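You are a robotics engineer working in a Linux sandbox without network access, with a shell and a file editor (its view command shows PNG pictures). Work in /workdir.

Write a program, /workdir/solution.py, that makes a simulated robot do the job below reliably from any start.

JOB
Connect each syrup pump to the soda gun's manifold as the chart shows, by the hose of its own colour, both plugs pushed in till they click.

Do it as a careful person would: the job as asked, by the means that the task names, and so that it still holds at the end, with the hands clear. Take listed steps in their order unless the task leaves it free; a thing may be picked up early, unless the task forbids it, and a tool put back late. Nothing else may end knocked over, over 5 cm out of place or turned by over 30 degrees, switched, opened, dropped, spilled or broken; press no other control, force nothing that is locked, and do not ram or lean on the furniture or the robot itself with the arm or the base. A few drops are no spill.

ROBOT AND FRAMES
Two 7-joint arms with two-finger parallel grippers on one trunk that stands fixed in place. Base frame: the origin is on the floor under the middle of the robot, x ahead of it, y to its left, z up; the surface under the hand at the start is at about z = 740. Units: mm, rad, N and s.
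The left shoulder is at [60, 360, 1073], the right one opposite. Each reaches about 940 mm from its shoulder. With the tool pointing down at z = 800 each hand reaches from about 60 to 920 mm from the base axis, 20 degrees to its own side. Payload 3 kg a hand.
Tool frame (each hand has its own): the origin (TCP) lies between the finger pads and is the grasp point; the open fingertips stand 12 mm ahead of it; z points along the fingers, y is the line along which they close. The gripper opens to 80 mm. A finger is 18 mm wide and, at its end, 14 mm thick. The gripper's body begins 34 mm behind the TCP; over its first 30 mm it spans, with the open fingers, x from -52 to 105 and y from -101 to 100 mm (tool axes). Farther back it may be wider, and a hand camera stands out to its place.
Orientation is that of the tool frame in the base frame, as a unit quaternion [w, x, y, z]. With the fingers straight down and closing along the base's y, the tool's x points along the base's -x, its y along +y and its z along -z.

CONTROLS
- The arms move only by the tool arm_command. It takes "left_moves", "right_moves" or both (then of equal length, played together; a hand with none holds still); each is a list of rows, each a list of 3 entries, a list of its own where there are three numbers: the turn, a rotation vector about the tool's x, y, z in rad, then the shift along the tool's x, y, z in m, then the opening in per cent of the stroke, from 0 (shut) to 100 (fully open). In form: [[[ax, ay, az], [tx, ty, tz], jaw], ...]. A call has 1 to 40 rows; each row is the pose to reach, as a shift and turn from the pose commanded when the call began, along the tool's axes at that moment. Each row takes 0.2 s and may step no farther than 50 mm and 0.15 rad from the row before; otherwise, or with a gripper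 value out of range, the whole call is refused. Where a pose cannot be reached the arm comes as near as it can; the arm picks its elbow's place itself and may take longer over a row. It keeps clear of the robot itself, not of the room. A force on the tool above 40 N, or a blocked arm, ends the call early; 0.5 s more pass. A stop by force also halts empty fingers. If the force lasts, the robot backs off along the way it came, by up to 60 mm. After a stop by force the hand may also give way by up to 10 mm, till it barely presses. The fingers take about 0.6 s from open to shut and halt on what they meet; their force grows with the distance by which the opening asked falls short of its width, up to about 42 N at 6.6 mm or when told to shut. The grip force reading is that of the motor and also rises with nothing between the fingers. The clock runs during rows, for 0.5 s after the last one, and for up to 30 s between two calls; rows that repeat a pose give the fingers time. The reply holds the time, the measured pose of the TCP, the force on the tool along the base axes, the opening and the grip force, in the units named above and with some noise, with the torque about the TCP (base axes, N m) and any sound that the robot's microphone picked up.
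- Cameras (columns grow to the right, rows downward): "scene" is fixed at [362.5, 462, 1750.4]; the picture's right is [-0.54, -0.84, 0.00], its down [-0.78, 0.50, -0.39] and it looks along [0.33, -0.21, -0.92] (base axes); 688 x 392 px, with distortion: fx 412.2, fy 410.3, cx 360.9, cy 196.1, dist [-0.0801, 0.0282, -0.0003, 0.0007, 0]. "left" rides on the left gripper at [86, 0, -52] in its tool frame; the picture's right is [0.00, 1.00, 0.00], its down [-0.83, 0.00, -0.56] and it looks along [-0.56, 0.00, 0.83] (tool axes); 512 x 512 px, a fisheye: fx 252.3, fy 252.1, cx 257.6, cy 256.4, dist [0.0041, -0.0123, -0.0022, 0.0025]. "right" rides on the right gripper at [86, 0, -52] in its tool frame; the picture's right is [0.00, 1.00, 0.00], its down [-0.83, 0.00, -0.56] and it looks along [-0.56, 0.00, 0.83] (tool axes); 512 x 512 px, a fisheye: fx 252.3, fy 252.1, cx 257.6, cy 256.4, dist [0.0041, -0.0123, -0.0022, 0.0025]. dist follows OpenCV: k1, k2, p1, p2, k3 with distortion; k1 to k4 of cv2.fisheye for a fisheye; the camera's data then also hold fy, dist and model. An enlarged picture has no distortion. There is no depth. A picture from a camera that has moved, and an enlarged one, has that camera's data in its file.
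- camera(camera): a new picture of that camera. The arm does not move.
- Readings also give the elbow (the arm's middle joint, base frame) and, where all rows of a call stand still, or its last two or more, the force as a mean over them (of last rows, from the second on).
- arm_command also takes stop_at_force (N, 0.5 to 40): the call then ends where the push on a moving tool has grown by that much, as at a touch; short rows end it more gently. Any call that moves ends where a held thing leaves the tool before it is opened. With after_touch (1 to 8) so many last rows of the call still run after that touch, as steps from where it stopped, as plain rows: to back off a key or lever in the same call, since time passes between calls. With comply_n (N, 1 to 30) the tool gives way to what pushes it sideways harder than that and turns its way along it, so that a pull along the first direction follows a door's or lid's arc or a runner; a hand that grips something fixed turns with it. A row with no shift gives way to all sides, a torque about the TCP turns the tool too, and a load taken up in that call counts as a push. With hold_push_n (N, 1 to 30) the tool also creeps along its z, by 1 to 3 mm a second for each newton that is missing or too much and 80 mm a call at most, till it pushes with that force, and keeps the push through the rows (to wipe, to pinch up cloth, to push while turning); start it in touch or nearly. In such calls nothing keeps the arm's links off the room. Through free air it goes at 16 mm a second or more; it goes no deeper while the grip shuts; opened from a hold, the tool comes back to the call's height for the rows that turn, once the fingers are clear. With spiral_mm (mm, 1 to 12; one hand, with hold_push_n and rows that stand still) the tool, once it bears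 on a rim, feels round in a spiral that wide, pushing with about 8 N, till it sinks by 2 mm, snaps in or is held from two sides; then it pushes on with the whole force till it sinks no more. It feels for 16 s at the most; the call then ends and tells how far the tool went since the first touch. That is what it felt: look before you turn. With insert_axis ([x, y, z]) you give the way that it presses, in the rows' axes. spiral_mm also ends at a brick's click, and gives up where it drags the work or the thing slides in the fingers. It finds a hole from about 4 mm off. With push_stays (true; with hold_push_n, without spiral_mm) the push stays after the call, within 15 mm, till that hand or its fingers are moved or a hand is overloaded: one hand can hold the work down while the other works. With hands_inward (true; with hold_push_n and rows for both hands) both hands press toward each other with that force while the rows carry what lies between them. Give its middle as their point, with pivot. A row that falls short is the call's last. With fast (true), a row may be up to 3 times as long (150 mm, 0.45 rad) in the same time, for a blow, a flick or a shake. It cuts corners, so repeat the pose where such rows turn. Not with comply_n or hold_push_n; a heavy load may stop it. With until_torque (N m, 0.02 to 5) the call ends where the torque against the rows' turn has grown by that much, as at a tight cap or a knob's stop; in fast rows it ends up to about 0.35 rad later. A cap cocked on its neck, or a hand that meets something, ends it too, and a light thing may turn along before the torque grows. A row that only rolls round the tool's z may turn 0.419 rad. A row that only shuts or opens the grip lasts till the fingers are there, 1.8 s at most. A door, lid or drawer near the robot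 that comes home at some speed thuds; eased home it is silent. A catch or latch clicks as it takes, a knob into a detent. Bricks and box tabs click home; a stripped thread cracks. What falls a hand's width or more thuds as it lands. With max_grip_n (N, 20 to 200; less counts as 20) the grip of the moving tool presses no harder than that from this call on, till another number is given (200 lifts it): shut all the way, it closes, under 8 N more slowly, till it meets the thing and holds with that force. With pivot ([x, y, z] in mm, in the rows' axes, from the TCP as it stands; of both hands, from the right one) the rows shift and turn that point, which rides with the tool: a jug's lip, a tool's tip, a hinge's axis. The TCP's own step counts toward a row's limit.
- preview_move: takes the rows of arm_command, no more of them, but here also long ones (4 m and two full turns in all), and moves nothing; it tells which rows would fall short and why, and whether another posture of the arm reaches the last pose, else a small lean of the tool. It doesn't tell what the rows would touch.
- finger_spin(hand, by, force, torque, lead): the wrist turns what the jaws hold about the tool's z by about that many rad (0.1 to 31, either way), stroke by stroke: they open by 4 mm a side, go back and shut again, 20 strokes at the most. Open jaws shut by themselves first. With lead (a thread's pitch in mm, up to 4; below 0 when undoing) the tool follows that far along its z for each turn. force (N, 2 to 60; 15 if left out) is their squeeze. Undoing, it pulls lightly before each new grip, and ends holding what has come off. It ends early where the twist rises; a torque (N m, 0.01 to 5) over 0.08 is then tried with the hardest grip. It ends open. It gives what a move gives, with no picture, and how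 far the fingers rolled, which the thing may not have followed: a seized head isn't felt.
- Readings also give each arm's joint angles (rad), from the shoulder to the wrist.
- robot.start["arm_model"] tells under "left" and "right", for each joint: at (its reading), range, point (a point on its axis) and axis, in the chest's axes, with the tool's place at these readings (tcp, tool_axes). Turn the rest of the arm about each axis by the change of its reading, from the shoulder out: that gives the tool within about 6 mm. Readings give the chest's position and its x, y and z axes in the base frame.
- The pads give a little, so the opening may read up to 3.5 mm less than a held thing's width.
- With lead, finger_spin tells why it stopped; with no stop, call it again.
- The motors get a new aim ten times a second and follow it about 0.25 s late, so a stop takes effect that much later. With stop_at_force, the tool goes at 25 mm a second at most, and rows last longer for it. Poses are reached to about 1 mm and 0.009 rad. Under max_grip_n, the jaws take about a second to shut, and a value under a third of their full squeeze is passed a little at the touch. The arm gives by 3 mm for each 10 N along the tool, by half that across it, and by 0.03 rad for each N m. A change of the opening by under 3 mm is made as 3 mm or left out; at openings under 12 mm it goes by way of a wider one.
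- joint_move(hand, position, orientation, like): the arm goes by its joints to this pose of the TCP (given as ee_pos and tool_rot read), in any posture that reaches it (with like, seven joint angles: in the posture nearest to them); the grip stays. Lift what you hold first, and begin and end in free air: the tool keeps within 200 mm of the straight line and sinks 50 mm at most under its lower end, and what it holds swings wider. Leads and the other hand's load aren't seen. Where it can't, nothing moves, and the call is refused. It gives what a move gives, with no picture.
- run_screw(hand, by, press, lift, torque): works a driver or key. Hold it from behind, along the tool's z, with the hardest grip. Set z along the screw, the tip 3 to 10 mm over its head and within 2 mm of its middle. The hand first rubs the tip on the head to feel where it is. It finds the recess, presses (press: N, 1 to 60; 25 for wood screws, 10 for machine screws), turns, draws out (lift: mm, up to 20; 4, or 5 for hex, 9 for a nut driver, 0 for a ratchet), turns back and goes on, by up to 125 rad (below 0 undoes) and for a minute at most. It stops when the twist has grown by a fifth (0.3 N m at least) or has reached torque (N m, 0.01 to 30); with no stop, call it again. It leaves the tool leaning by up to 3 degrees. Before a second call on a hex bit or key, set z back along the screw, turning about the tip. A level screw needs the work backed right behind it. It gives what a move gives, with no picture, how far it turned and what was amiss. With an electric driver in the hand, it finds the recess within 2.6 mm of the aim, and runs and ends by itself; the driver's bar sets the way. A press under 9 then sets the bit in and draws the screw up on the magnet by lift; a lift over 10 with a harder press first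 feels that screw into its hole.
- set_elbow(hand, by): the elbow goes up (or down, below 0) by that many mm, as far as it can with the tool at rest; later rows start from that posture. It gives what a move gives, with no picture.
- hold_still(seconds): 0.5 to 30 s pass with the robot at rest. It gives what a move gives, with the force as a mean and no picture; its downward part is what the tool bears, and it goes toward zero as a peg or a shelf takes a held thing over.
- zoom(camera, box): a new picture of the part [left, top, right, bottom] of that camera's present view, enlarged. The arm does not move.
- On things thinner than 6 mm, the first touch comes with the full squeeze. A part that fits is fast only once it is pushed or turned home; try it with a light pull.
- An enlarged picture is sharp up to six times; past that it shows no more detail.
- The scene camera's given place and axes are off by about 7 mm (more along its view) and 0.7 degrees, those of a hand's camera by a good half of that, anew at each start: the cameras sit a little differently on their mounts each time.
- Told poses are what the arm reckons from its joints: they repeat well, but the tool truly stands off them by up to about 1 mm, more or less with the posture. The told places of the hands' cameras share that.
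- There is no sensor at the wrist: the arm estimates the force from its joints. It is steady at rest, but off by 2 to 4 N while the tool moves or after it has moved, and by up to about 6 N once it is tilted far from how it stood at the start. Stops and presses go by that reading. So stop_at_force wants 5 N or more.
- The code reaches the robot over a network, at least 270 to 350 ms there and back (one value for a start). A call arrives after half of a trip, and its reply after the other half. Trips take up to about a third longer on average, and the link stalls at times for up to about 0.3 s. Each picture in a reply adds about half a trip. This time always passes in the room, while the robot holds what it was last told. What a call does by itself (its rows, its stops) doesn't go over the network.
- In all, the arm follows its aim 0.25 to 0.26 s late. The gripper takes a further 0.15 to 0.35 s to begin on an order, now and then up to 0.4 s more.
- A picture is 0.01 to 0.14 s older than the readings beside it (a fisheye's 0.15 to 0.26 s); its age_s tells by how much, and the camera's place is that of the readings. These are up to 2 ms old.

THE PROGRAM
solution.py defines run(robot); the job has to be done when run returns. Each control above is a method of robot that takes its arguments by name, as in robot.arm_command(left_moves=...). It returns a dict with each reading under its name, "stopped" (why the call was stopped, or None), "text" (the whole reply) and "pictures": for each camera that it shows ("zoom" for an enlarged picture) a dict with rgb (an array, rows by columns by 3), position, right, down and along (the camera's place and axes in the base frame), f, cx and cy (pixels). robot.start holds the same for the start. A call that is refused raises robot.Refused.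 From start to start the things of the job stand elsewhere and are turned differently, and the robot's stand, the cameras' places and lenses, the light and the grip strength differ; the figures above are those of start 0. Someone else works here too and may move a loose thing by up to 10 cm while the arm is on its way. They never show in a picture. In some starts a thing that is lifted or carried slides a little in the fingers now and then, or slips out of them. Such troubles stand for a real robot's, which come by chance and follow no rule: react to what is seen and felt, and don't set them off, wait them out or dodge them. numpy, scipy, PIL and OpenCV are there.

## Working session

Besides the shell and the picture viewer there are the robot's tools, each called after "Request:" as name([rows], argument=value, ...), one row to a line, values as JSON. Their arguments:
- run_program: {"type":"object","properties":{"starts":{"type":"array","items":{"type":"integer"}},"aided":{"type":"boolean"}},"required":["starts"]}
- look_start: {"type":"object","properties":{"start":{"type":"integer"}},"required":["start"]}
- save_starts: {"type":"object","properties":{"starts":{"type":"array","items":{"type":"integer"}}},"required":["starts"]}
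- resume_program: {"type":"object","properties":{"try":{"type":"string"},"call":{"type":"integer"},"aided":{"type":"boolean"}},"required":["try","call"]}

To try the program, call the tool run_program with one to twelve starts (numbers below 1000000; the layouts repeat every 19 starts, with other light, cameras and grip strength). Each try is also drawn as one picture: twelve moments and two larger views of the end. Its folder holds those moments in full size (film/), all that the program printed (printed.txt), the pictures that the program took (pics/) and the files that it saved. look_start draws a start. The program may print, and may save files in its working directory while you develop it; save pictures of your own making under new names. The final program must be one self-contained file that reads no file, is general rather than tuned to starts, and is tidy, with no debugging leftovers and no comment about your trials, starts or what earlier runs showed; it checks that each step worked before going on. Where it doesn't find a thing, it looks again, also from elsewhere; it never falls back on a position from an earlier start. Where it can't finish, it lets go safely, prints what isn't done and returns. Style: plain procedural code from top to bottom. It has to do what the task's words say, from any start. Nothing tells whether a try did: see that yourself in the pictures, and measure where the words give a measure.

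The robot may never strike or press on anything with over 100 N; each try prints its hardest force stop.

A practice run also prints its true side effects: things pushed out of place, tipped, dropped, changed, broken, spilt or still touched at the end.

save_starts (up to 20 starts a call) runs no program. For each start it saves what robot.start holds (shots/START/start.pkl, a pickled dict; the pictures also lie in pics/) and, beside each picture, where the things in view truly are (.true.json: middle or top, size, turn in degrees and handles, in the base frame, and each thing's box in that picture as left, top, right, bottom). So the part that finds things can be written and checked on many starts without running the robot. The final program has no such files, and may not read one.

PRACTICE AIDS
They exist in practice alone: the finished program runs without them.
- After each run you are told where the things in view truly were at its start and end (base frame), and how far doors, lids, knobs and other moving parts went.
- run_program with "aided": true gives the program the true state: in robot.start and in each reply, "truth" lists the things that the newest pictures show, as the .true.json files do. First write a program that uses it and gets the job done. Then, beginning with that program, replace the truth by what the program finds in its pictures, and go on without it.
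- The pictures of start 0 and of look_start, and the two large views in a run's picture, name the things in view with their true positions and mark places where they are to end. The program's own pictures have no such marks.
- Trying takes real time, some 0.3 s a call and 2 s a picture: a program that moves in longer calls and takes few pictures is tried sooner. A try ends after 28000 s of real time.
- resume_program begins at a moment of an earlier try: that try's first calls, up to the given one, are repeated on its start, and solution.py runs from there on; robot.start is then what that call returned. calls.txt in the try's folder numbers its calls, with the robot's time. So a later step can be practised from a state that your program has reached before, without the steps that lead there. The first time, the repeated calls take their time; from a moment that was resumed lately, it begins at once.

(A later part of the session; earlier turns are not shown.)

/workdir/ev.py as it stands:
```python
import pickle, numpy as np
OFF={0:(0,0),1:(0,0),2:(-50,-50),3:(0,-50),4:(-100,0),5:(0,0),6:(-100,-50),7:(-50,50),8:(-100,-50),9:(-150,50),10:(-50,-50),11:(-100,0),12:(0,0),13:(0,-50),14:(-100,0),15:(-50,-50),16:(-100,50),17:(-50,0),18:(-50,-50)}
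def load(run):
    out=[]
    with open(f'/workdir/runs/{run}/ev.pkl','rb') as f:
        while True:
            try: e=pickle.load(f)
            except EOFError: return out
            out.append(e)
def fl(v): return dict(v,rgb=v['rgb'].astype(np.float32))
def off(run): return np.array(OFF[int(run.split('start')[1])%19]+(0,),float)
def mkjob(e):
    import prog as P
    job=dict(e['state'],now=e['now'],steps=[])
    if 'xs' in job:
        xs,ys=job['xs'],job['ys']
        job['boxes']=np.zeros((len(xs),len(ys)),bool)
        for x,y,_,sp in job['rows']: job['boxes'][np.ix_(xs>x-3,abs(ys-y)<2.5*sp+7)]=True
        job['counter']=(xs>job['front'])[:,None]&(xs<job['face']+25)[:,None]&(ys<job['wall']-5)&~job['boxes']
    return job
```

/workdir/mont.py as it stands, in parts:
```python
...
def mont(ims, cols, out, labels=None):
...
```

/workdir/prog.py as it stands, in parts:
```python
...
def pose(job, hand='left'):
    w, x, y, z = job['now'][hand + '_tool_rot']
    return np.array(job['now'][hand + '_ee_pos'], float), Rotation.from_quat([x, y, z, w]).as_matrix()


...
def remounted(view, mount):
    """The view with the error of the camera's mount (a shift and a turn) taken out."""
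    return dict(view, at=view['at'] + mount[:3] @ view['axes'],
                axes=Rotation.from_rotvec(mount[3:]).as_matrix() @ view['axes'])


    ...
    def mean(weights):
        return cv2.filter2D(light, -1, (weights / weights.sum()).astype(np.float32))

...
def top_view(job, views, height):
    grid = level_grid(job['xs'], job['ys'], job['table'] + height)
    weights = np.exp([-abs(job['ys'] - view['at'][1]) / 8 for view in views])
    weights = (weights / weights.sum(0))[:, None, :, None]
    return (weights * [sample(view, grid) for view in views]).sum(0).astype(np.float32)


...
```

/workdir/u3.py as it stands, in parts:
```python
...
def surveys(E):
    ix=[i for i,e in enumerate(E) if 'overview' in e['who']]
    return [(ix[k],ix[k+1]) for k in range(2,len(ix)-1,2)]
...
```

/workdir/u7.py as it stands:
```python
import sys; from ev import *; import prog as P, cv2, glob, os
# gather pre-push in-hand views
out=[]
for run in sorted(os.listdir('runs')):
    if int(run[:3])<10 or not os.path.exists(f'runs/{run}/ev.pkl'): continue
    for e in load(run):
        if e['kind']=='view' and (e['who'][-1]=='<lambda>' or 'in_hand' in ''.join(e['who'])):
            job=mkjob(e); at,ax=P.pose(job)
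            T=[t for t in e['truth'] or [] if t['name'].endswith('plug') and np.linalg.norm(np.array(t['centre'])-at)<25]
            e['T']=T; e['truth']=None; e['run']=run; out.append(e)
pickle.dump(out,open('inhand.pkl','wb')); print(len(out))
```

```bash
cd /workdir && python3 u7.py && python3 - <<'E'
from ev import *; import prog as P
D=pickle.load(open('inhand.pkl','rb')); R=[]
for e in D:
    if not e['run'].startswith('012'): continue
    job=mkjob(e); at,ax=P.pose(job); t=e['T'][0] if e['T'] else None
    if not t: print(e['run'],e['n'],'none'); continue
    o=np.array(t['centre'])-at; R.append(np.r_[o,t['tilt']])
    if abs(o[0]-6)>3.5 or abs(o[2]+7)>2.2 or abs(t['tilt']-90)>4 or abs(o[1])>2.5: print(e['run'][4:],e['n'],t['name'][:5],np.round(t['centre']-off(e['run'])),np.round(o,1),t['yaw'],t['tilt'])
print(len(R),np.percentile(R,[2,16,50,84,98],axis=0).round(1))
E
for r in 107 110; do echo == $r; ./sl2.sh 012_start$r 2>&1 | cut -c1-230; done
```

```text
230
start100 408 yello [740. 214. 790.] [ 2.3  0.1 -7.7] -91.0 90
start101 283 green [745. 420. 790.] [ 6.1 -1.1 -6.3] -86.0 78
start101 360 white [750. 332. 786.] [10.2 -0.8 -9.3] -89.0 88
start101 399 blue  [749. 376. 787.] [ 9.2 -0.5 -9.4] -90.0 90
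start101 418 blue  [748.  55. 786.] [  8.1  -0.4 -10.5] -90.0 90
start101 437 yello [749. 463. 788.] [10.1 -0.6 -8.8] -90.0 90
start101 456 yello [747. 216. 787.] [ 7.2 -1.  -9.4] -90.0 90
start102 382 white [740. 136. 789.] [ 1.8  0.4 -8.3] -91.0 90
start105 350 red h [742. 173. 791.] [ 4.5 -0.6 -5.6] -159.0 84
start105 389 white [747. 331. 790.] [10.2 -0.3 -7.5] -90.0 90
start106 209 red h [743. 509. 791.] [ 6.4 -0.4 -6. ] -89.0 79
start106 294 yello [747. 465. 790.] [ 9.8 -0.8 -7.9] -89.0 90
start106 369 blue  [746. 378. 788.] [ 8.6 -1.1 -9.2] -89.0 90
start107 343 white [741. 133. 790.] [ 1.7  0.1 -6.8] -89.0 91
start110 540 red h [738. 508. 793.] [ 1.4  1.2 -3.3] 102.0 103
start110 581 red h [738. 508. 793.] [ 1.2  1.2 -3.2] 102.0 104
start110 641 red h [737. 507. 793.] [ 1.   1.1 -3.6] 101.0 103
start110 682 yello [739. 216. 786.] [ 1.8  0.1 -8.3] -90.0 90
start110 701 yello [742. 463. 789.] [ 6.1  0.5 -7.3] -90.0 95
start110 782 red h [737. 507. 793.] [ 0.1  0.5 -3.2] 102.0 103
start110 823 red h [737. 507. 793.] [ 0.6  1.  -3.1] 104.0 106
start110 865 red h [736. 506. 794.] [-0.3  0.  -2.6] 100.0 103
start110 906 red h [737. 509. 793.] [ 0.6  2.4 -3.5] 105.0 106
136 [[  0.6  -1.8  -9.3  85.4]
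 [  4.4  -0.8  -8.3  90. ]
 [  6.5   0.   -7.5  90. ]
 [  8.5   0.7  -6.6  91. ]
 [  9.9   1.6  -3.2 103.3]]
== 107
 > r0(38,494,79) r1(132,1,-98) y0(283,423,88) y1(304,-79,-91) g0(118,558,105) g1(72,64,-96) b0(249,443,90) b1(246,-58,-91) w0(191,466,90) w1(195,-36,-91)
1 shift w0(191,466,89) [[0,0,0,0],w0(244,506,100)] > w0(244,507,100) w1(192,8,-86)
2 shift w1(192,8,-86) [[0,0,0,0],w1(210,8,-91)] > w1(209,9,-90)
3 rake g0(117,557,105) [[697.8,500,756.3],[620.6,500,756.3]] > g0(197,545,116) g1(64,72,-91)
4 shift r1(132,1,-98) [[0,0,0,0],r1(170,-19,-106)] > r0(44,467,78) r1(170,-19,-106)
5 rake r0(44,467,78) [[742.2,424,756.3],[637.1,424,756.3]] > r0(161,470,100) g0(197,553,100) g1(60,72,-80)
6 rake g1(60,72,-80) [[729.4,114,756.3],[666.2,114,756.3]] > g0(200,561,103) g1(120,70,-93)
7 connect g0(200,561,103) > g1(129,31,-67) -g0
8 slide r0(159,471,102) [[644,292,753.4],[1.6,80,0]] > r0(150,553,98) r1(160,54,-97) g1(134,68,-63)
9 slide r1(160,54,-97) [[629.2,172,753.4],[-0.6,-30,-0]] > r0(146,525,91) r1(184,27,-110) g1(153,36,-73)
10 slide r1(184,27,-110) [[628,152,753.4],[-2.9,-37.9,-0]] > r0(147,486,91) r1(189,-10,-107) g1(167,11,-86)
11 connect r0(147,486,91) FAILED > r0(145,489,86) r1(187,-8,-84) g1(173,21,-82)
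12 connect y1(303,-79,-91) > y0(329,532,100) -y1
13 connect y0(329,532,100) > -y0
14 connect b1(246,-58,-90) > b0(256,425,94) -b1
15 connect w0(243,508,99) > b0(262,401,89) w1(215,-53,-86) -w0
16 shift g1(172,21,-82) [[20,0,-7,6.8],g1(256,21,-104)] > g1(258,24,-108)
17 connect b0(262,402,88) > -b0
18 connect w1(216,-52,-87) > -g1 -w1
19 shift r0(145,489,80) [[20,0,0,5.2],r0(164,489,85)] > r0(164,490,85)
20 connect r0(164,490,84) > r1(197,103,-87) -r0 > g1(336,118,-132)
21 connect r1(197,102,-87) > -r1 -g1 > g1(330,153,-164)
22 connect g1(330,153,-164) !443:leant !444:leant nogrip FAILED !446:leant > g1(334,154,-151)
23 shift g1(334,154,-151) [[0,0,0,0],g1(300,154,-146)] nogrip FAILED > -g1 > g1(334,154,-155)
24 connect g1(334,154,-155) nogrip FAILED > -g1 > g1(330,152,-163)
25 shift g1(330,152,-163) [[0,0,0,0],g1(300,152,-159)] nogrip FAILED > g1(334,154,-155)
26 connect g1(334,154,-155) nogrip FAILED > -g1 > g1(330,153,-164)
27 shift g1(330,153,-164) [[0,0,0,0],g1(300,153,-160)] nogrip FAILED > -g1 > g1(334,154,-153)
28 connect g1(334,154,-153) nogrip FAILED
29 shift g1(334,154,-153) [[0,0,0,0],g1(300,154,-148)] nogrip FAILED > -g1 > g1(334,154,-152)
30 connect g1(334,154,-152) nogrip FAILED > -g1 > g1(334,154,-152)
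31 shift g1(334,154,-152) [[0,0,0,0],g1(300,154,-147)] nogrip FAILED
32 connect g1(334,154,-154) nogrip FAILED > -g1 > g1(334,154,-154)
33 shift g1(334,154,-154) [[0,0,0,0],g1(300,154,-148)] nogrip FAILED > -g1 > g1(334,154,-155)
34 connect g1(334,154,-155) nogrip FAILED
35 shift g1(334,154,-153) [[0,0,0,0],g1(300,154,-147)] nogrip FAILED > -g1 > g1(334,154,-152)
36 connect g1(334,154,-152) nogrip FAILED > -g1 > g1(334,154,-154)
37 shift g1(334,154,-154) [[0,0,0,0],g1(300,154,-148)] nogrip FAILED
38 connect g1(334,154,-154) nogrip FAILED
== 110
 > r0(27,373,78) r1(198,-96,-113) y0(284,397,87) y1(304,-106,-93) g0(131,425,89) g1(106,-75,-81) b0(220,462,88) b1(242,-38,-93) w0(175,483,88) w1(195,-20,-93)
1 shift b0(220,462,88) [[0,0,0,0],b0(250,462,95)] > b0(251,463,97)
2 shift w0(175,483,88) [[0,0,0,0],w0(210,483,97)] > w0(211,483,97)
3 shift g0(131,425,87) [[0,0,0,0],g0(170,445,97)] > g0(170,445,97) g1(107,-52,-83)
4 shift g1(107,-52,-83) [[0,0,0,0],g1(248,-112,-112)] > r0(25,364,59) r1(198,-101,-99) g0(160,370,91) g1(248,-111,-113) w1(194,-18,-99)
5 rake r0(25,364,59) [[692.6,301,756.1],[596.7,301,756.1]] > r0(141,394,89)
6 connect r1(198,-102,-99) > r0(127,462,72) g0(151,430,74) g1(219,-62,-105) w1(193,-16,-94) -r1
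7 shift r0(127,462,72) [[0,0,7,0],r0(296,462,114)] > r0(293,464,110) y0(286,396,92) g0(171,450,90) g1(212,-49,-100)
8 connect r0(293,464,110) > g0(165,476,110) g1(207,-11,-109) w1(186,-12,-90) -r0
9 slide g1(207,-11,-109) [[573,155,753.2],[-8.5,-99.6,-0]] > g1(235,-104,-114) w0(209,483,93) w1(181,-18,-79) -g0
10 connect b1(242,-37,-92) > b0(256,377,94) -b1
11 shift b0(256,377,94) [[20,12,-7,4.9],b0(248,362,93)] > b0(248,363,92)
12 connect b0(248,363,92) > -b0
13 connect w0(210,484,93) > w1(160,-82,-66) -w0
14 connect w1(160,-82,-65) > g0(91,398,67) g1(260,-70,-102) -w1
15 rake g0(91,398,67) [[634.6,355,756.1],[565.7,355,756.1]] > g0(89,391,63) g1(263,-76,-106)
16 shift g0(89,391,63) [[20,-12,-7,4.7],g0(176,391,85)] !368:limit at 53 !371:limit at 55 !372:limit at 54 !373:limit at 53 !375:limit at 59 > g0(80,370,128) -y1 -g1 > y1(303,-106,-92) g0(89,406,74) g1(203,-78,-92)
17 rake g0(89,406,74) [[651.8,371,756.1],[576.9,371,756.1]] > g1(205,-79,-98)
18 shift g0(89,405,71) [[20,-12,-7,4.7],g0(176,425,93)] !402:heard: pop !416:limit at 41 nopush !421:limit at 41 nopush !426:limit at 41 nopush nopush !443:limit at 42 nopush !448:limit at 42 nopush nopush nopush !480:limit at 41 
19 connect r0(251,470,82) FAILED > g0(152,434,78) g1(210,-62,-96)
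20 shift r0(249,470,80) [[0,0,0,0],r0(264,470,85)] > r0(262,470,85)
21 connect r0(262,470,85) FAILED > g0(138,437,74) g1(206,-56,-93)
22 shift r0(260,469,86) [[0,0,0,0],r0(260,484,86)] > r0(254,480,89)
23 shift r0(254,480,89) [[0,0,0,0],r0(232,480,82)] > r0(231,477,80)
24 connect r0(231,477,80) FAILED
25 shift r0(229,475,77) [[0,0,0,0],r0(244,475,81)] > r0(243,472,80)
26 connect y1(304,-106,-92) > y0(321,489,98) -y1
27 connect y0(321,489,98) nopush > -y0
28 connect g1(207,-56,-93) > g0(151,427,73) -g1
29 connect g0(151,427,73) > -g0
30 shift r0(239,471,78) [[0,0,0,0],r0(220,471,73)] > r0(222,470,73)
31 connect r0(222,470,73) FAILED
32 shift r0(221,467,71) [[0,0,0,0],r0(236,467,75)] > r0(237,465,75)
33 connect r0(237,465,75) FAILED > r0(236,460,76)
34 shift r0(236,460,76) [[0,0,0,0],r0(252,460,81)] > r0(252,457,80)
35 connect r0(252,457,80) FAILED
36 shift r0(253,453,78) [[0,0,0,0],r0(268,453,82)] > r0(268,450,83)
37 connect r0(268,450,83) FAILED
38 shift r0(267,448,81) [[0,0,0,0],r0(252,448,77)]
```

```bash
cd /workdir && cat > u10.py <<'E'
import sys; from u3 import *
# plain top views before the given steps
def step_surveys(run,E):
    import re
    S=surveys(E); ns=[E[p[1]]['n'] for p in S]; out={}; last=0
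    for l in open(f'runs/{run}/log.txt'):
        m=re.match(r'\s+(\d+) (arm_c|joint)',l)
        if m: last=int(m.group(1))
        if l.startswith('STEP'): out[int(l.split()[1])]=S[max(i for i,n in enumerate(ns) if n<=last+1)]
    out[len(out)+1]=S[-1]
    return out
if __name__=='__main__':
    ims=[];lab=[]
    for spec in sys.argv[1:]:
        run,ids=spec.split(':'); E=load(run); S=step_surveys(run,E)
        for k in eval(ids+','):
            job=mkjob(E[S[k][1]]); V=[P.remounted(fl(E[i]['view']),job['mount']) for i in S[k]]
            im=P.top_view(job,V,3.5)[::-1,::-1,::-1][20:390,55:815]; im=(255*(im/np.percentile(im,99.5)).clip(0,1)**.8).astype(np.uint8)
            ims.append(cv2.resize(im,None,fx=.66,fy=.66,interpolation=cv2.INTER_AREA)); lab.append(f'{run[9:]} before {k}')
    mont(ims,4,'v/a.png',lab)
E
python3 u10.py 012_start107:1,7,8,9 012_start102:5,6,7,9 012_start108:1,11,12,16 012_start112:5,6,7,10 012_start110:4,6,9,16
```

```text
(no output)
```

View /workdir/v/a.png

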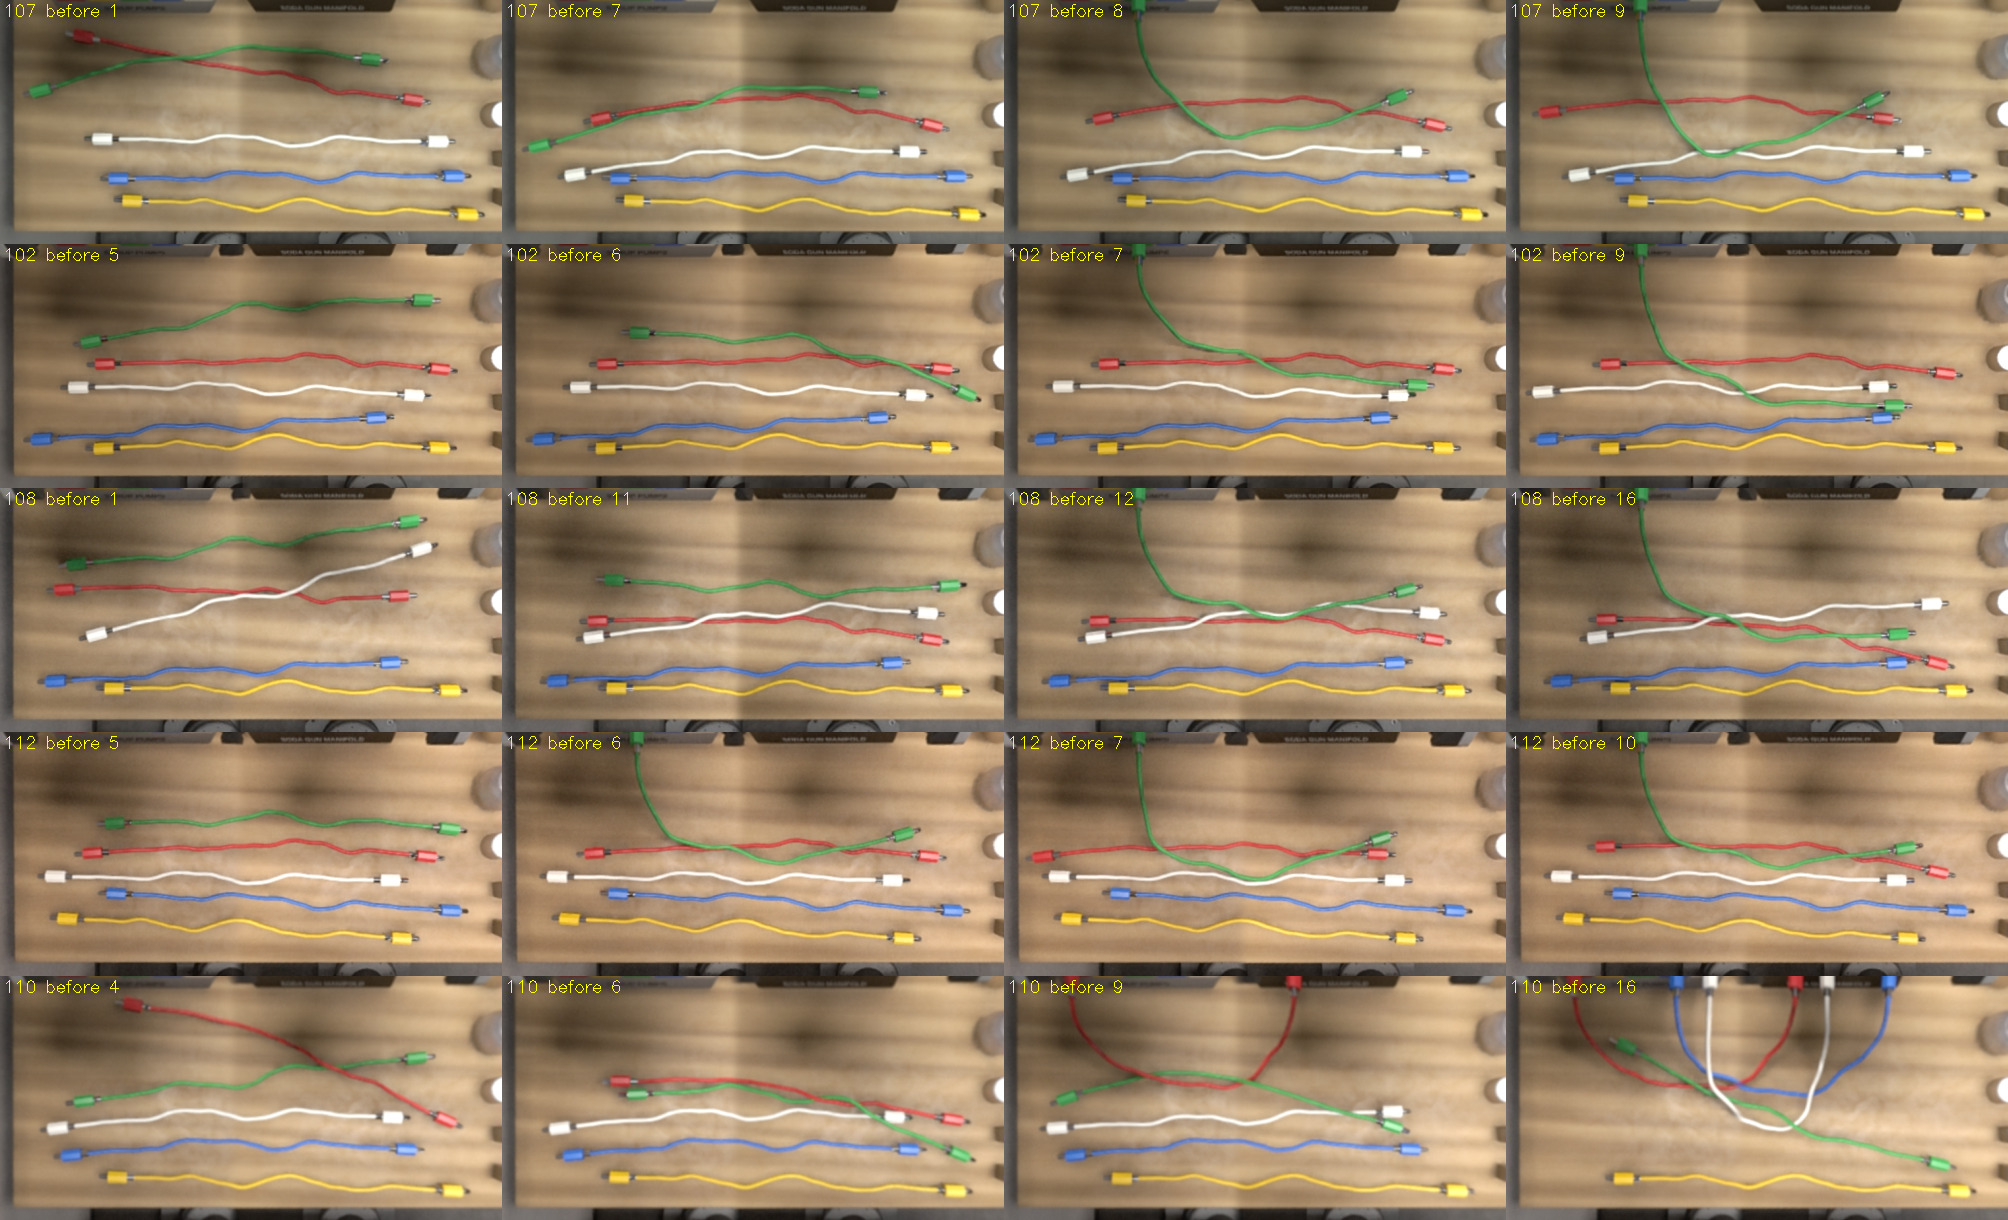

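```bash
cd /workdir && cat > u11.py <<'E'
import re,glob,ast,numpy as np
R=[]
for f in sorted(glob.glob('runs/01[0-9]_*/log.txt')):
    prev=None;step=None;ok=False
    for l in open(f):
        if l.startswith('CHART'): S={k[0][0]+str(k[1]):v for k,v in ast.literal_eval(l[6:]).items()}
        if l.startswith('SCENE'):
            cur={m[0]:tuple(map(int,m[1:])) for m in re.findall(r'([a-z]\d)\((-?\d+),(-?\d+),(-?\d+),',l)}
            if step and ok:
                o=step[0]+str(1-int(step[1])); s=1 if o[1]=='0' else -1
                if o in prev and step in prev:
                    a=prev[o]; b=cur.get(o)
                    R.append((f[9:-8],step,prev[step][0],a[0],s*(a[1]-S[step]),s*a[2])+((b[0],s*(b[1]-S[step]),s*b[2]) if b else (0,0,0)))
            step=None; prev=cur
        if l.startswith('STEP'): m=re.match(r'STEP \d+ connect (\w\d)',l); step=m and m.group(1); ok=False
        if '=> OK' in l: ok=True
A=np.array([r[2:] for r in R],float); g=A[:,4]>0; A0=A[g]
dh,d,r0,yw,d1,r1,yw1=A0.T
reach=np.sqrt(397**2-(d-115)**2); push=reach-r0
print(len(A0),'reach err',np.percentile(r1-reach,[0,10,50,90,100]).round())
for name,m in (('pushed',push>0),('pulled',push<=0)):
    X=np.c_[np.ones(len(d)),d-200,push,push*(d-200)/100,push*(yw-90)/10,dh-d][m]
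    c=np.linalg.lstsq(X,(d1-d)[m],rcond=None)[0]; e=(d1-d)[m]-X@c
    print(name,m.sum(),c.round(3),'res',e.std().round(1),'raw',(d1-d)[m].mean().round(1),(d1-d)[m].std().round(1))
c=np.polyfit(d1,yw1,1); print('yaw',c,(yw1-np.polyval(c,d1)).std())
for r in sorted(R,key=lambda r:r[3]):
    if r[3]>265 or r[3]<125: print(r[0][5:],r[1],'held d',r[2],'other d',r[3],'yaw',r[5],'push',round(np.sqrt(397**2-(r[3]-115)**2)-r[4]),'->',r[6],r[7],r[8])
E
python3 u11.py
```

```text
101 reach err [-59. -13.  -1.  13.  65.]
pushed 46 [ 0.939 -0.041 -0.071  0.374 -0.163 -0.022] res 9.0 raw -3.9 16.5
pulled 55 [ 1.0381e+01  2.5000e-02  2.0000e-02 -2.0000e-03  1.0800e-01 -4.8000e-02] res 9.4 raw 4.0 15.6
yaw [ 0.17018405 51.10866921] 5.970408583302275
107 g0 held d 200 other d 120 yaw 93 push 48 -> 129 388.0 67
103 g1 held d 123 other d 124 yaw 100 push -51 -> 131 396.0 71
104 r0 held d 243 other d 267 yaw 94 push -79 -> 290 373.0 104
102 b1 held d 263 other d 275 yaw 92 push -140 -> 284 361.0 101
106 y0 held d 307 other d 275 yaw 86 push -75 -> 294 356.0 103
0 y0 held d 263 other d 280 yaw 91 push -42 -> 295 357.0 103
10 b0 held d 308 other d 281 yaw 100 push -61 -> 288 357.0 104
107 y1 held d 303 other d 282 yaw 88 push 151 -> 329 318.0 100
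103 y0 held d 293 other d 283 yaw 91 push -127 -> 297 356.0 104
105 b1 held d 279 other d 283 yaw 99 push -50 -> 277 376.0 97
110 y1 held d 304 other d 285 yaw 88 push 128 -> 321 324.0 98
18 b0 held d 250 other d 286 yaw 103 push -77 -> 283 369.0 102
9 y0 held d 310 other d 286 yaw 91 push -72 -> 304 350.0 101
3 y0 held d 268 other d 287 yaw 95 push -103 -> 295 357.0 105
102 y1 held d 288 other d 288 yaw 93 push 106 -> 0 0 0
100 y0 held d 307 other d 289 yaw 88 push -98 -> 306 350.0 105
18 y0 held d 293 other d 294 yaw 88 push -175 -> 306 350.0 104
111 y1 held d 298 other d 295 yaw 90 push 69 -> 314 336.0 98
2 y0 held d 305 other d 298 yaw 89 push -75 -> 313 349.0 106
101 y0 held d 290 other d 302 yaw 93 push -132 -> 309 351.0 107
105 y1 held d 295 other d 306 yaw 97 push 32 -> 311 346.0 101
1 y0 held d 312 other d 310 yaw 90 push -116 -> 320 345.0 108
4 b0 held d 277 other d 317 yaw 91 push 32 -> 314 345.0 99
104 y0 held d 291 other d 318 yaw 99 push -121 -> 320 340.0 109
4 y0 held d 303 other d 319 yaw 80 push -180 -> 326 341.0 109
9 r0 held d 218 other d 332 yaw 145 push -113 -> 0 0 0
```

```bash
cd /workdir && wc -l src/*.py && cat src/a_head.py
```

```text
  266 src/a_head.py
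  199 src/b_sockets.py
  227 src/c_table.py
  257 src/d_plan.py
  249 src/e_act.py
   65 src/z_dev.py
 1263 total
"""Connect five syrup pumps to the soda gun's manifold as the chart shows.

The left hand does the work. It finds the sockets, calibrates its camera on them and reads the
chart. Then it repeats: look at the counter, choose one step, do it. A step plugs in one plug,
or first makes room for the hand by moving a plug or raking a hose away from the boxes.
Lengths are in mm, angles in degrees, positions in the base frame.
"""
from itertools import islice, product

import cv2
import numpy as np
from scipy import ndimage, sparse
from scipy.optimize import least_squares, linear_sum_assignment
from scipy.sparse.csgraph import dijkstra
from scipy.spatial.transform import Rotation

COLOURS = ('red', 'yellow', 'green', 'blue', 'white')
ROUGH_TABLE = 740.0
UP = np.array([0.0, 0.0, 1.0])
AHEAD = np.array([1.0, 0.0, 0.0])

PLUG_RADIUS = 8.5      # half the width of a plug's eight-sided body
PLUG_HALF = 14.5       # half the length of that body
STEM = 14.0            # the metal stem that goes into a socket
HOSE_HEIGHT = 7.0
HOSE_SPAN = 506.0      # from plug to plug along a hose
BENT_SPAN = 397.0      # from the bend in front of a socket to the hose's other plug
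BEND_DEPTH = 115.0     # how far that bend lies from the boxes

PITCH = 20.0           # the fingers lean towards the stem, so that the hand clears the boxes
GRIP_BACK = 3.5        # the TCP lies this far behind the middle of a gripped plug ...
GRIP_ABOVE = 6.9       # ... and this far above its axis
GRIP_OPENING = 25.0
HOSE_OPENING = 18.0
FULL_GRIP = 1.0        # a grip raised by no more than this holds a plug well enough to push it in
LIGHT_GRIP = 7.5       # a grip raised by no more than this holds it well enough to move it
WIDE = 80.0
CAMERA_PLACE = np.array([86.0, 0.0, -52.0])
CAMERA_AIM = np.array([-0.66, 0.0, 0.75])
EASY_POSTURE = np.array([0.8, 0.6, -0.8, 2.2, 0.4, 0.7, 0.0])

FIRST_LANE = 130.0     # distance from the boxes that the hand needs for the first hose
LATER_LANE = 164.0     # the same once plugs stand out of the boxes
LANE_WIDTH = 40.0
EDGE_MARGIN = 38.0     # nothing is laid down nearer than this to the counter's front edge
RAKE_MARGIN = 120.0    # no rake ends nearer to it than this, since it pushes other hoses along
MOST_STEPS = 60


# ---------------------------------------------------------------- geometry

def heading(yaw):
    return np.array([np.cos(np.radians(yaw)), np.sin(np.radians(yaw)), 0.0])


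def orientation(yaw, pitch, roll=0.0):
    """Fingers down, leaning by pitch towards the heading; roll turns about that heading."""
    turn = Rotation.from_euler('ZXY', [yaw, roll, -pitch], degrees=True)
    return turn.as_matrix() @ np.diag([-1.0, 1.0, -1.0])


def turn_vector(matrix):
    return Rotation.from_matrix(matrix).as_rotvec()


def ramp(value, start, end):
    return np.clip((value - start) / (end - start), 0, 1)


def peak(values):
    """Row and column of the largest value, to a fraction of a cell."""
    inner = values[1:-1, 1:-1]
    i, j = np.add(np.unravel_index(inner.argmax(), inner.shape), 1)

    def vertex(before, at, after):
        return np.clip((before - after) / min(2 * (before - 2 * at + after), -1e-9), -1, 1)
    return i + vertex(*values[i - 1:i + 2, j]), j + vertex(*values[i, j - 1:j + 2])


# ---------------------------------------------------------------- the arm

def call(job, control, **arguments):
    reply = getattr(job['robot'], control)(**arguments)
    job['now'] = reply
    if heard(job, 'pop'):
        job['doubtful'] |= job['plugged']
    return reply


def heard(job, sound):
    lines = job['now'].get('text', '').split('\n')
    return any(line.startswith('heard') and sound in line for line in lines)


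def pose(job, hand='left'):
    w, x, y, z = job['now'][hand + '_tool_rot']
    return np.array(job['now'][hand + '_ee_pos'], float), Rotation.from_quat([x, y, z, w]).as_matrix()


def holding(job):
    return 13.0 < job['now']['left_opening'] < 19.5


def move(job, stations, opening, step=40.0, rest=0, hand='left', **guards):
    """Go in straight lines through (position, orientation) stations; True if the last is reached."""
    origin, frame = pose(job, hand)
    rows, (at, axes) = [], (origin, frame)
    for number, (to, to_axes) in enumerate(stations):
        turn = turn_vector(axes.T @ to_axes)
        count = max(1, int(np.ceil(max(np.linalg.norm(to - at) / step, np.linalg.norm(turn) / 0.13))))
        if rows and len(rows) + count + rest > 40:
            return (move(job, stations[:number], opening, step, 0, hand, **guards)
                    and move(job, stations[number:], opening, step, rest, hand, **guards))
        for part in np.arange(1, count + 1) / count:
            between = axes @ Rotation.from_rotvec(turn * part).as_matrix()
            shift = frame.T @ (at + (to - at) * part - origin) / 1000
            rows.append([turn_vector(frame.T @ between).tolist(), shift.tolist(), opening / WIDE * 100])
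        at, axes = to, to_axes
    reply = call(job, 'arm_command', **{hand + '_moves': rows + [rows[-1]] * rest}, **guards)
    return not reply['stopped'] and np.linalg.norm(pose(job, hand)[0] - at) < 8


def nudge(job, shift, opening, step=40.0, rest=0, **guards):
    at, axes = pose(job)
    return move(job, [(at + shift, axes)], opening, step, rest, **guards)


def set_fingers(job, opening):
    nudge(job, np.zeros(3), opening, rest=1)


def arm_chain(job, angles):
    """TCP, tool axes, and each joint's place and axis at these joint angles."""
    model = job['arm']
    axes, origin, places, spindles = np.eye(3), job['chest'], [], []
    for point, axis, change in zip(np.array(model['point']), np.array(model['axis']), angles - model['at']):
        places.append(axes @ point + origin)
        spindles.append(axes @ axis)
        turn = cv2.Rodrigues(axis / np.linalg.norm(axis) * change)[0]
        origin, axes = origin + axes @ (point - turn @ point), axes @ turn
    return axes @ model['tcp'] + origin, axes @ np.transpose(model['tool_axes']), np.array(places), np.array(spindles)


def pose_error(chain, at, axes):
    return np.r_[at - chain[0], 300 * cv2.Rodrigues(axes @ chain[1].T)[0].ravel()]


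def follow(job, angles, stations):
    """The joint angles that the arm passes on straight lines through these stations."""
    passed = [angles]
    for to, to_axes in stations:
        at, axes = arm_chain(job, angles)[:2]
        turn = turn_vector(axes.T @ to_axes)
        count = 1 + int(max(np.linalg.norm(to - at) / 40, np.linalg.norm(turn) / 0.12))
        for part in np.repeat(np.arange(1, count + 1) / count, 2):
            chain = arm_chain(job, angles)
            error = pose_error(chain, at + (to - at) * part, axes @ cv2.Rodrigues(turn * part)[0])
            rates = np.c_[np.cross(chain[3], chain[0] - chain[2]), 300 * chain[3]].T
            angles = angles + rates.T @ np.linalg.solve(rates @ rates.T + 100 * np.eye(6), error)
            passed.append(angles)
    return np.array(passed)


def best_posture(job, at, axes, stations):
    """A posture from which the coming stations keep the joints in range and the elbow off the wall."""
    low, high = np.transpose(job['arm']['range'])
    low[:2] = -0.4, 0.05
    choices = []
    for elbow in (150, 185, 220, 255, 290):
        def misfit(angles):
            chain = arm_chain(job, angles)
            return np.r_[pose_error(chain, at, axes), 0.3 * (angles - EASY_POSTURE), 0.05 * (chain[2][3, 1] - elbow)]
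        angles = least_squares(misfit, EASY_POSTURE, bounds=(low + 0.1, high - 0.1), max_nfev=40).x
        passed = follow(job, angles, stations)
        spare = np.minimum(passed - low, high - passed).min()
        elbows = np.array([arm_chain(job, a)[2][3, 1] for a in passed[::2]])
        cost = (max(0, elbows.max() - job['wall'] + 175) / 15 + max(0, 140 - elbows.min()) / 40
                + 8 * max(0, 0.3 - spare) + 0.2 * np.abs(angles - job['now']['left_joint angles'])[:3].sum())
        choices.append((cost, elbow, angles))
    return min(choices)[2]


def travel(job, stations):
    """Go by the joints to a free place high over the first station, in a posture fit for all of them."""
    def high_over(at):
        return np.array([np.clip(at[0], 450, job['face'] - 110), min(at[1], job['wall'] - 190), max(at[2], job['table'] + 190)])
    at, axes = pose(job)
    if np.linalg.norm(high_over(at) - at) > 15:
        move(job, [(at + max(0, job['table'] + 140 - at[2]) * UP, axes), (high_over(at), axes)], job['now']['left_opening'] * 0.99)
    at, axes = high_over(stations[0][0]), stations[0][1]
    x, y, z, w = Rotation.from_matrix(axes).as_quat().tolist()
    like = best_posture(job, at, axes, stations).tolist()
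    try:
        call(job, 'joint_move', hand='left', position=at.tolist(), orientation=[w, x, y, z], like=like)
    except job['robot'].Refused:
        move(job, [(at, axes)], WIDE)


# ---------------------------------------------------------------- the hand's camera

def take_view(job):
    picture = job['robot'].camera(camera='left')['pictures']['left']
    return dict(rgb=np.asarray(picture['rgb'], np.float32), at=np.array(picture['position'], float),
                axes=np.array([picture['right'], picture['down'], picture['along']], float),
                lens=(picture['f'], picture['fy'], picture['cx'], picture['cy']), dist=np.array(picture['dist']))


def remounted(view, mount):
    """The view with the error of the camera's mount (a shift and a turn) taken out."""
    return dict(view, at=view['at'] + mount[:3] @ view['axes'],
                axes=Rotation.from_rotvec(mount[3:]).as_matrix() @ view['axes'])


def view_from(job, station, opening=WIDE):
    move(job, [station], opening, rest=1)
    return remounted(take_view(job), job['mount'])


def project(view, points):
    local = (points - view['at']) @ view['axes'].T
    radius = np.maximum(np.hypot(local[..., 0], local[..., 1]), 1e-9)
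    angle = np.minimum(np.arctan2(radius, local[..., 2]), 1.3)
    scale = angle * np.polyval(np.r_[view['dist'][::-1], 1], angle ** 2) / radius
    return local[..., :2] * scale[..., None] * view['lens'][:2] + view['lens'][2:]


def sample(view, points):
    """The picture's colours at a grid of points in the room."""
    pixels = project(view, points).astype(np.float32)
    return cv2.remap(view['rgb'], pixels[..., 0], pixels[..., 1], cv2.INTER_LINEAR)


def upright_grid(x, ys, zs):
    y, z = np.meshgrid(ys, zs)
    return np.stack([np.full(y.shape, x), y, z], -1)


def level_grid(xs, ys, z):
    x, y = np.meshgrid(xs, ys, indexing='ij')
    return np.stack([x, y, np.full(x.shape, z)], -1)


def tint(image):
    """Redness and blueness, whatever the brightness."""
    logs = np.log(image + 3)
    return logs[..., [0, 2]] - logs[..., 1:2]


def paint(image, wood, cell_size=1.0):
    """How much each point looks like each hose colour, and like anything grey, against the wood."""
    image = cv2.GaussianBlur(image, (0, 0), 0.8 / cell_size)
    red, blue = np.moveaxis(tint(image) - wood, -1, 0)
    shares = dict(red=ramp(red, 0.15, 0.5),
                  yellow=ramp(-blue, 0.22, 0.5) * ramp(red, -0.4, -0.2) * ramp(red, 0.35, 0.2),
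                  green=ramp(-red, 0.25, 0.65) * ramp(blue, 0.2, 0.05),
                  blue=ramp(blue, 0.35, 0.6) * ramp(-red, 0.15, 0.3))
    grey = ramp(blue, 0.08, 0.2) * ramp(-red, 0.03, 0.11)
    around = cv2.medianBlur(np.clip(image[..., 1], 0, 255).astype(np.uint8), int(45 / cell_size) | 1)
    lighter = np.log((image[..., 1] + 3) / (around + 3.0))
    near_blue = ndimage.maximum_filter(shares['blue'], int(5 / cell_size) | 1)
    shares['yellow'] *= ramp(lighter, -0.25, 0.0)
    shares['white'] = grey * ramp(lighter, -0.1, 0.2) * (1 - near_blue)
    shares['grey'] = grey * (1 - shares['blue'])
    return {name: share.astype(np.float32) for name, share in shares.items()}
```

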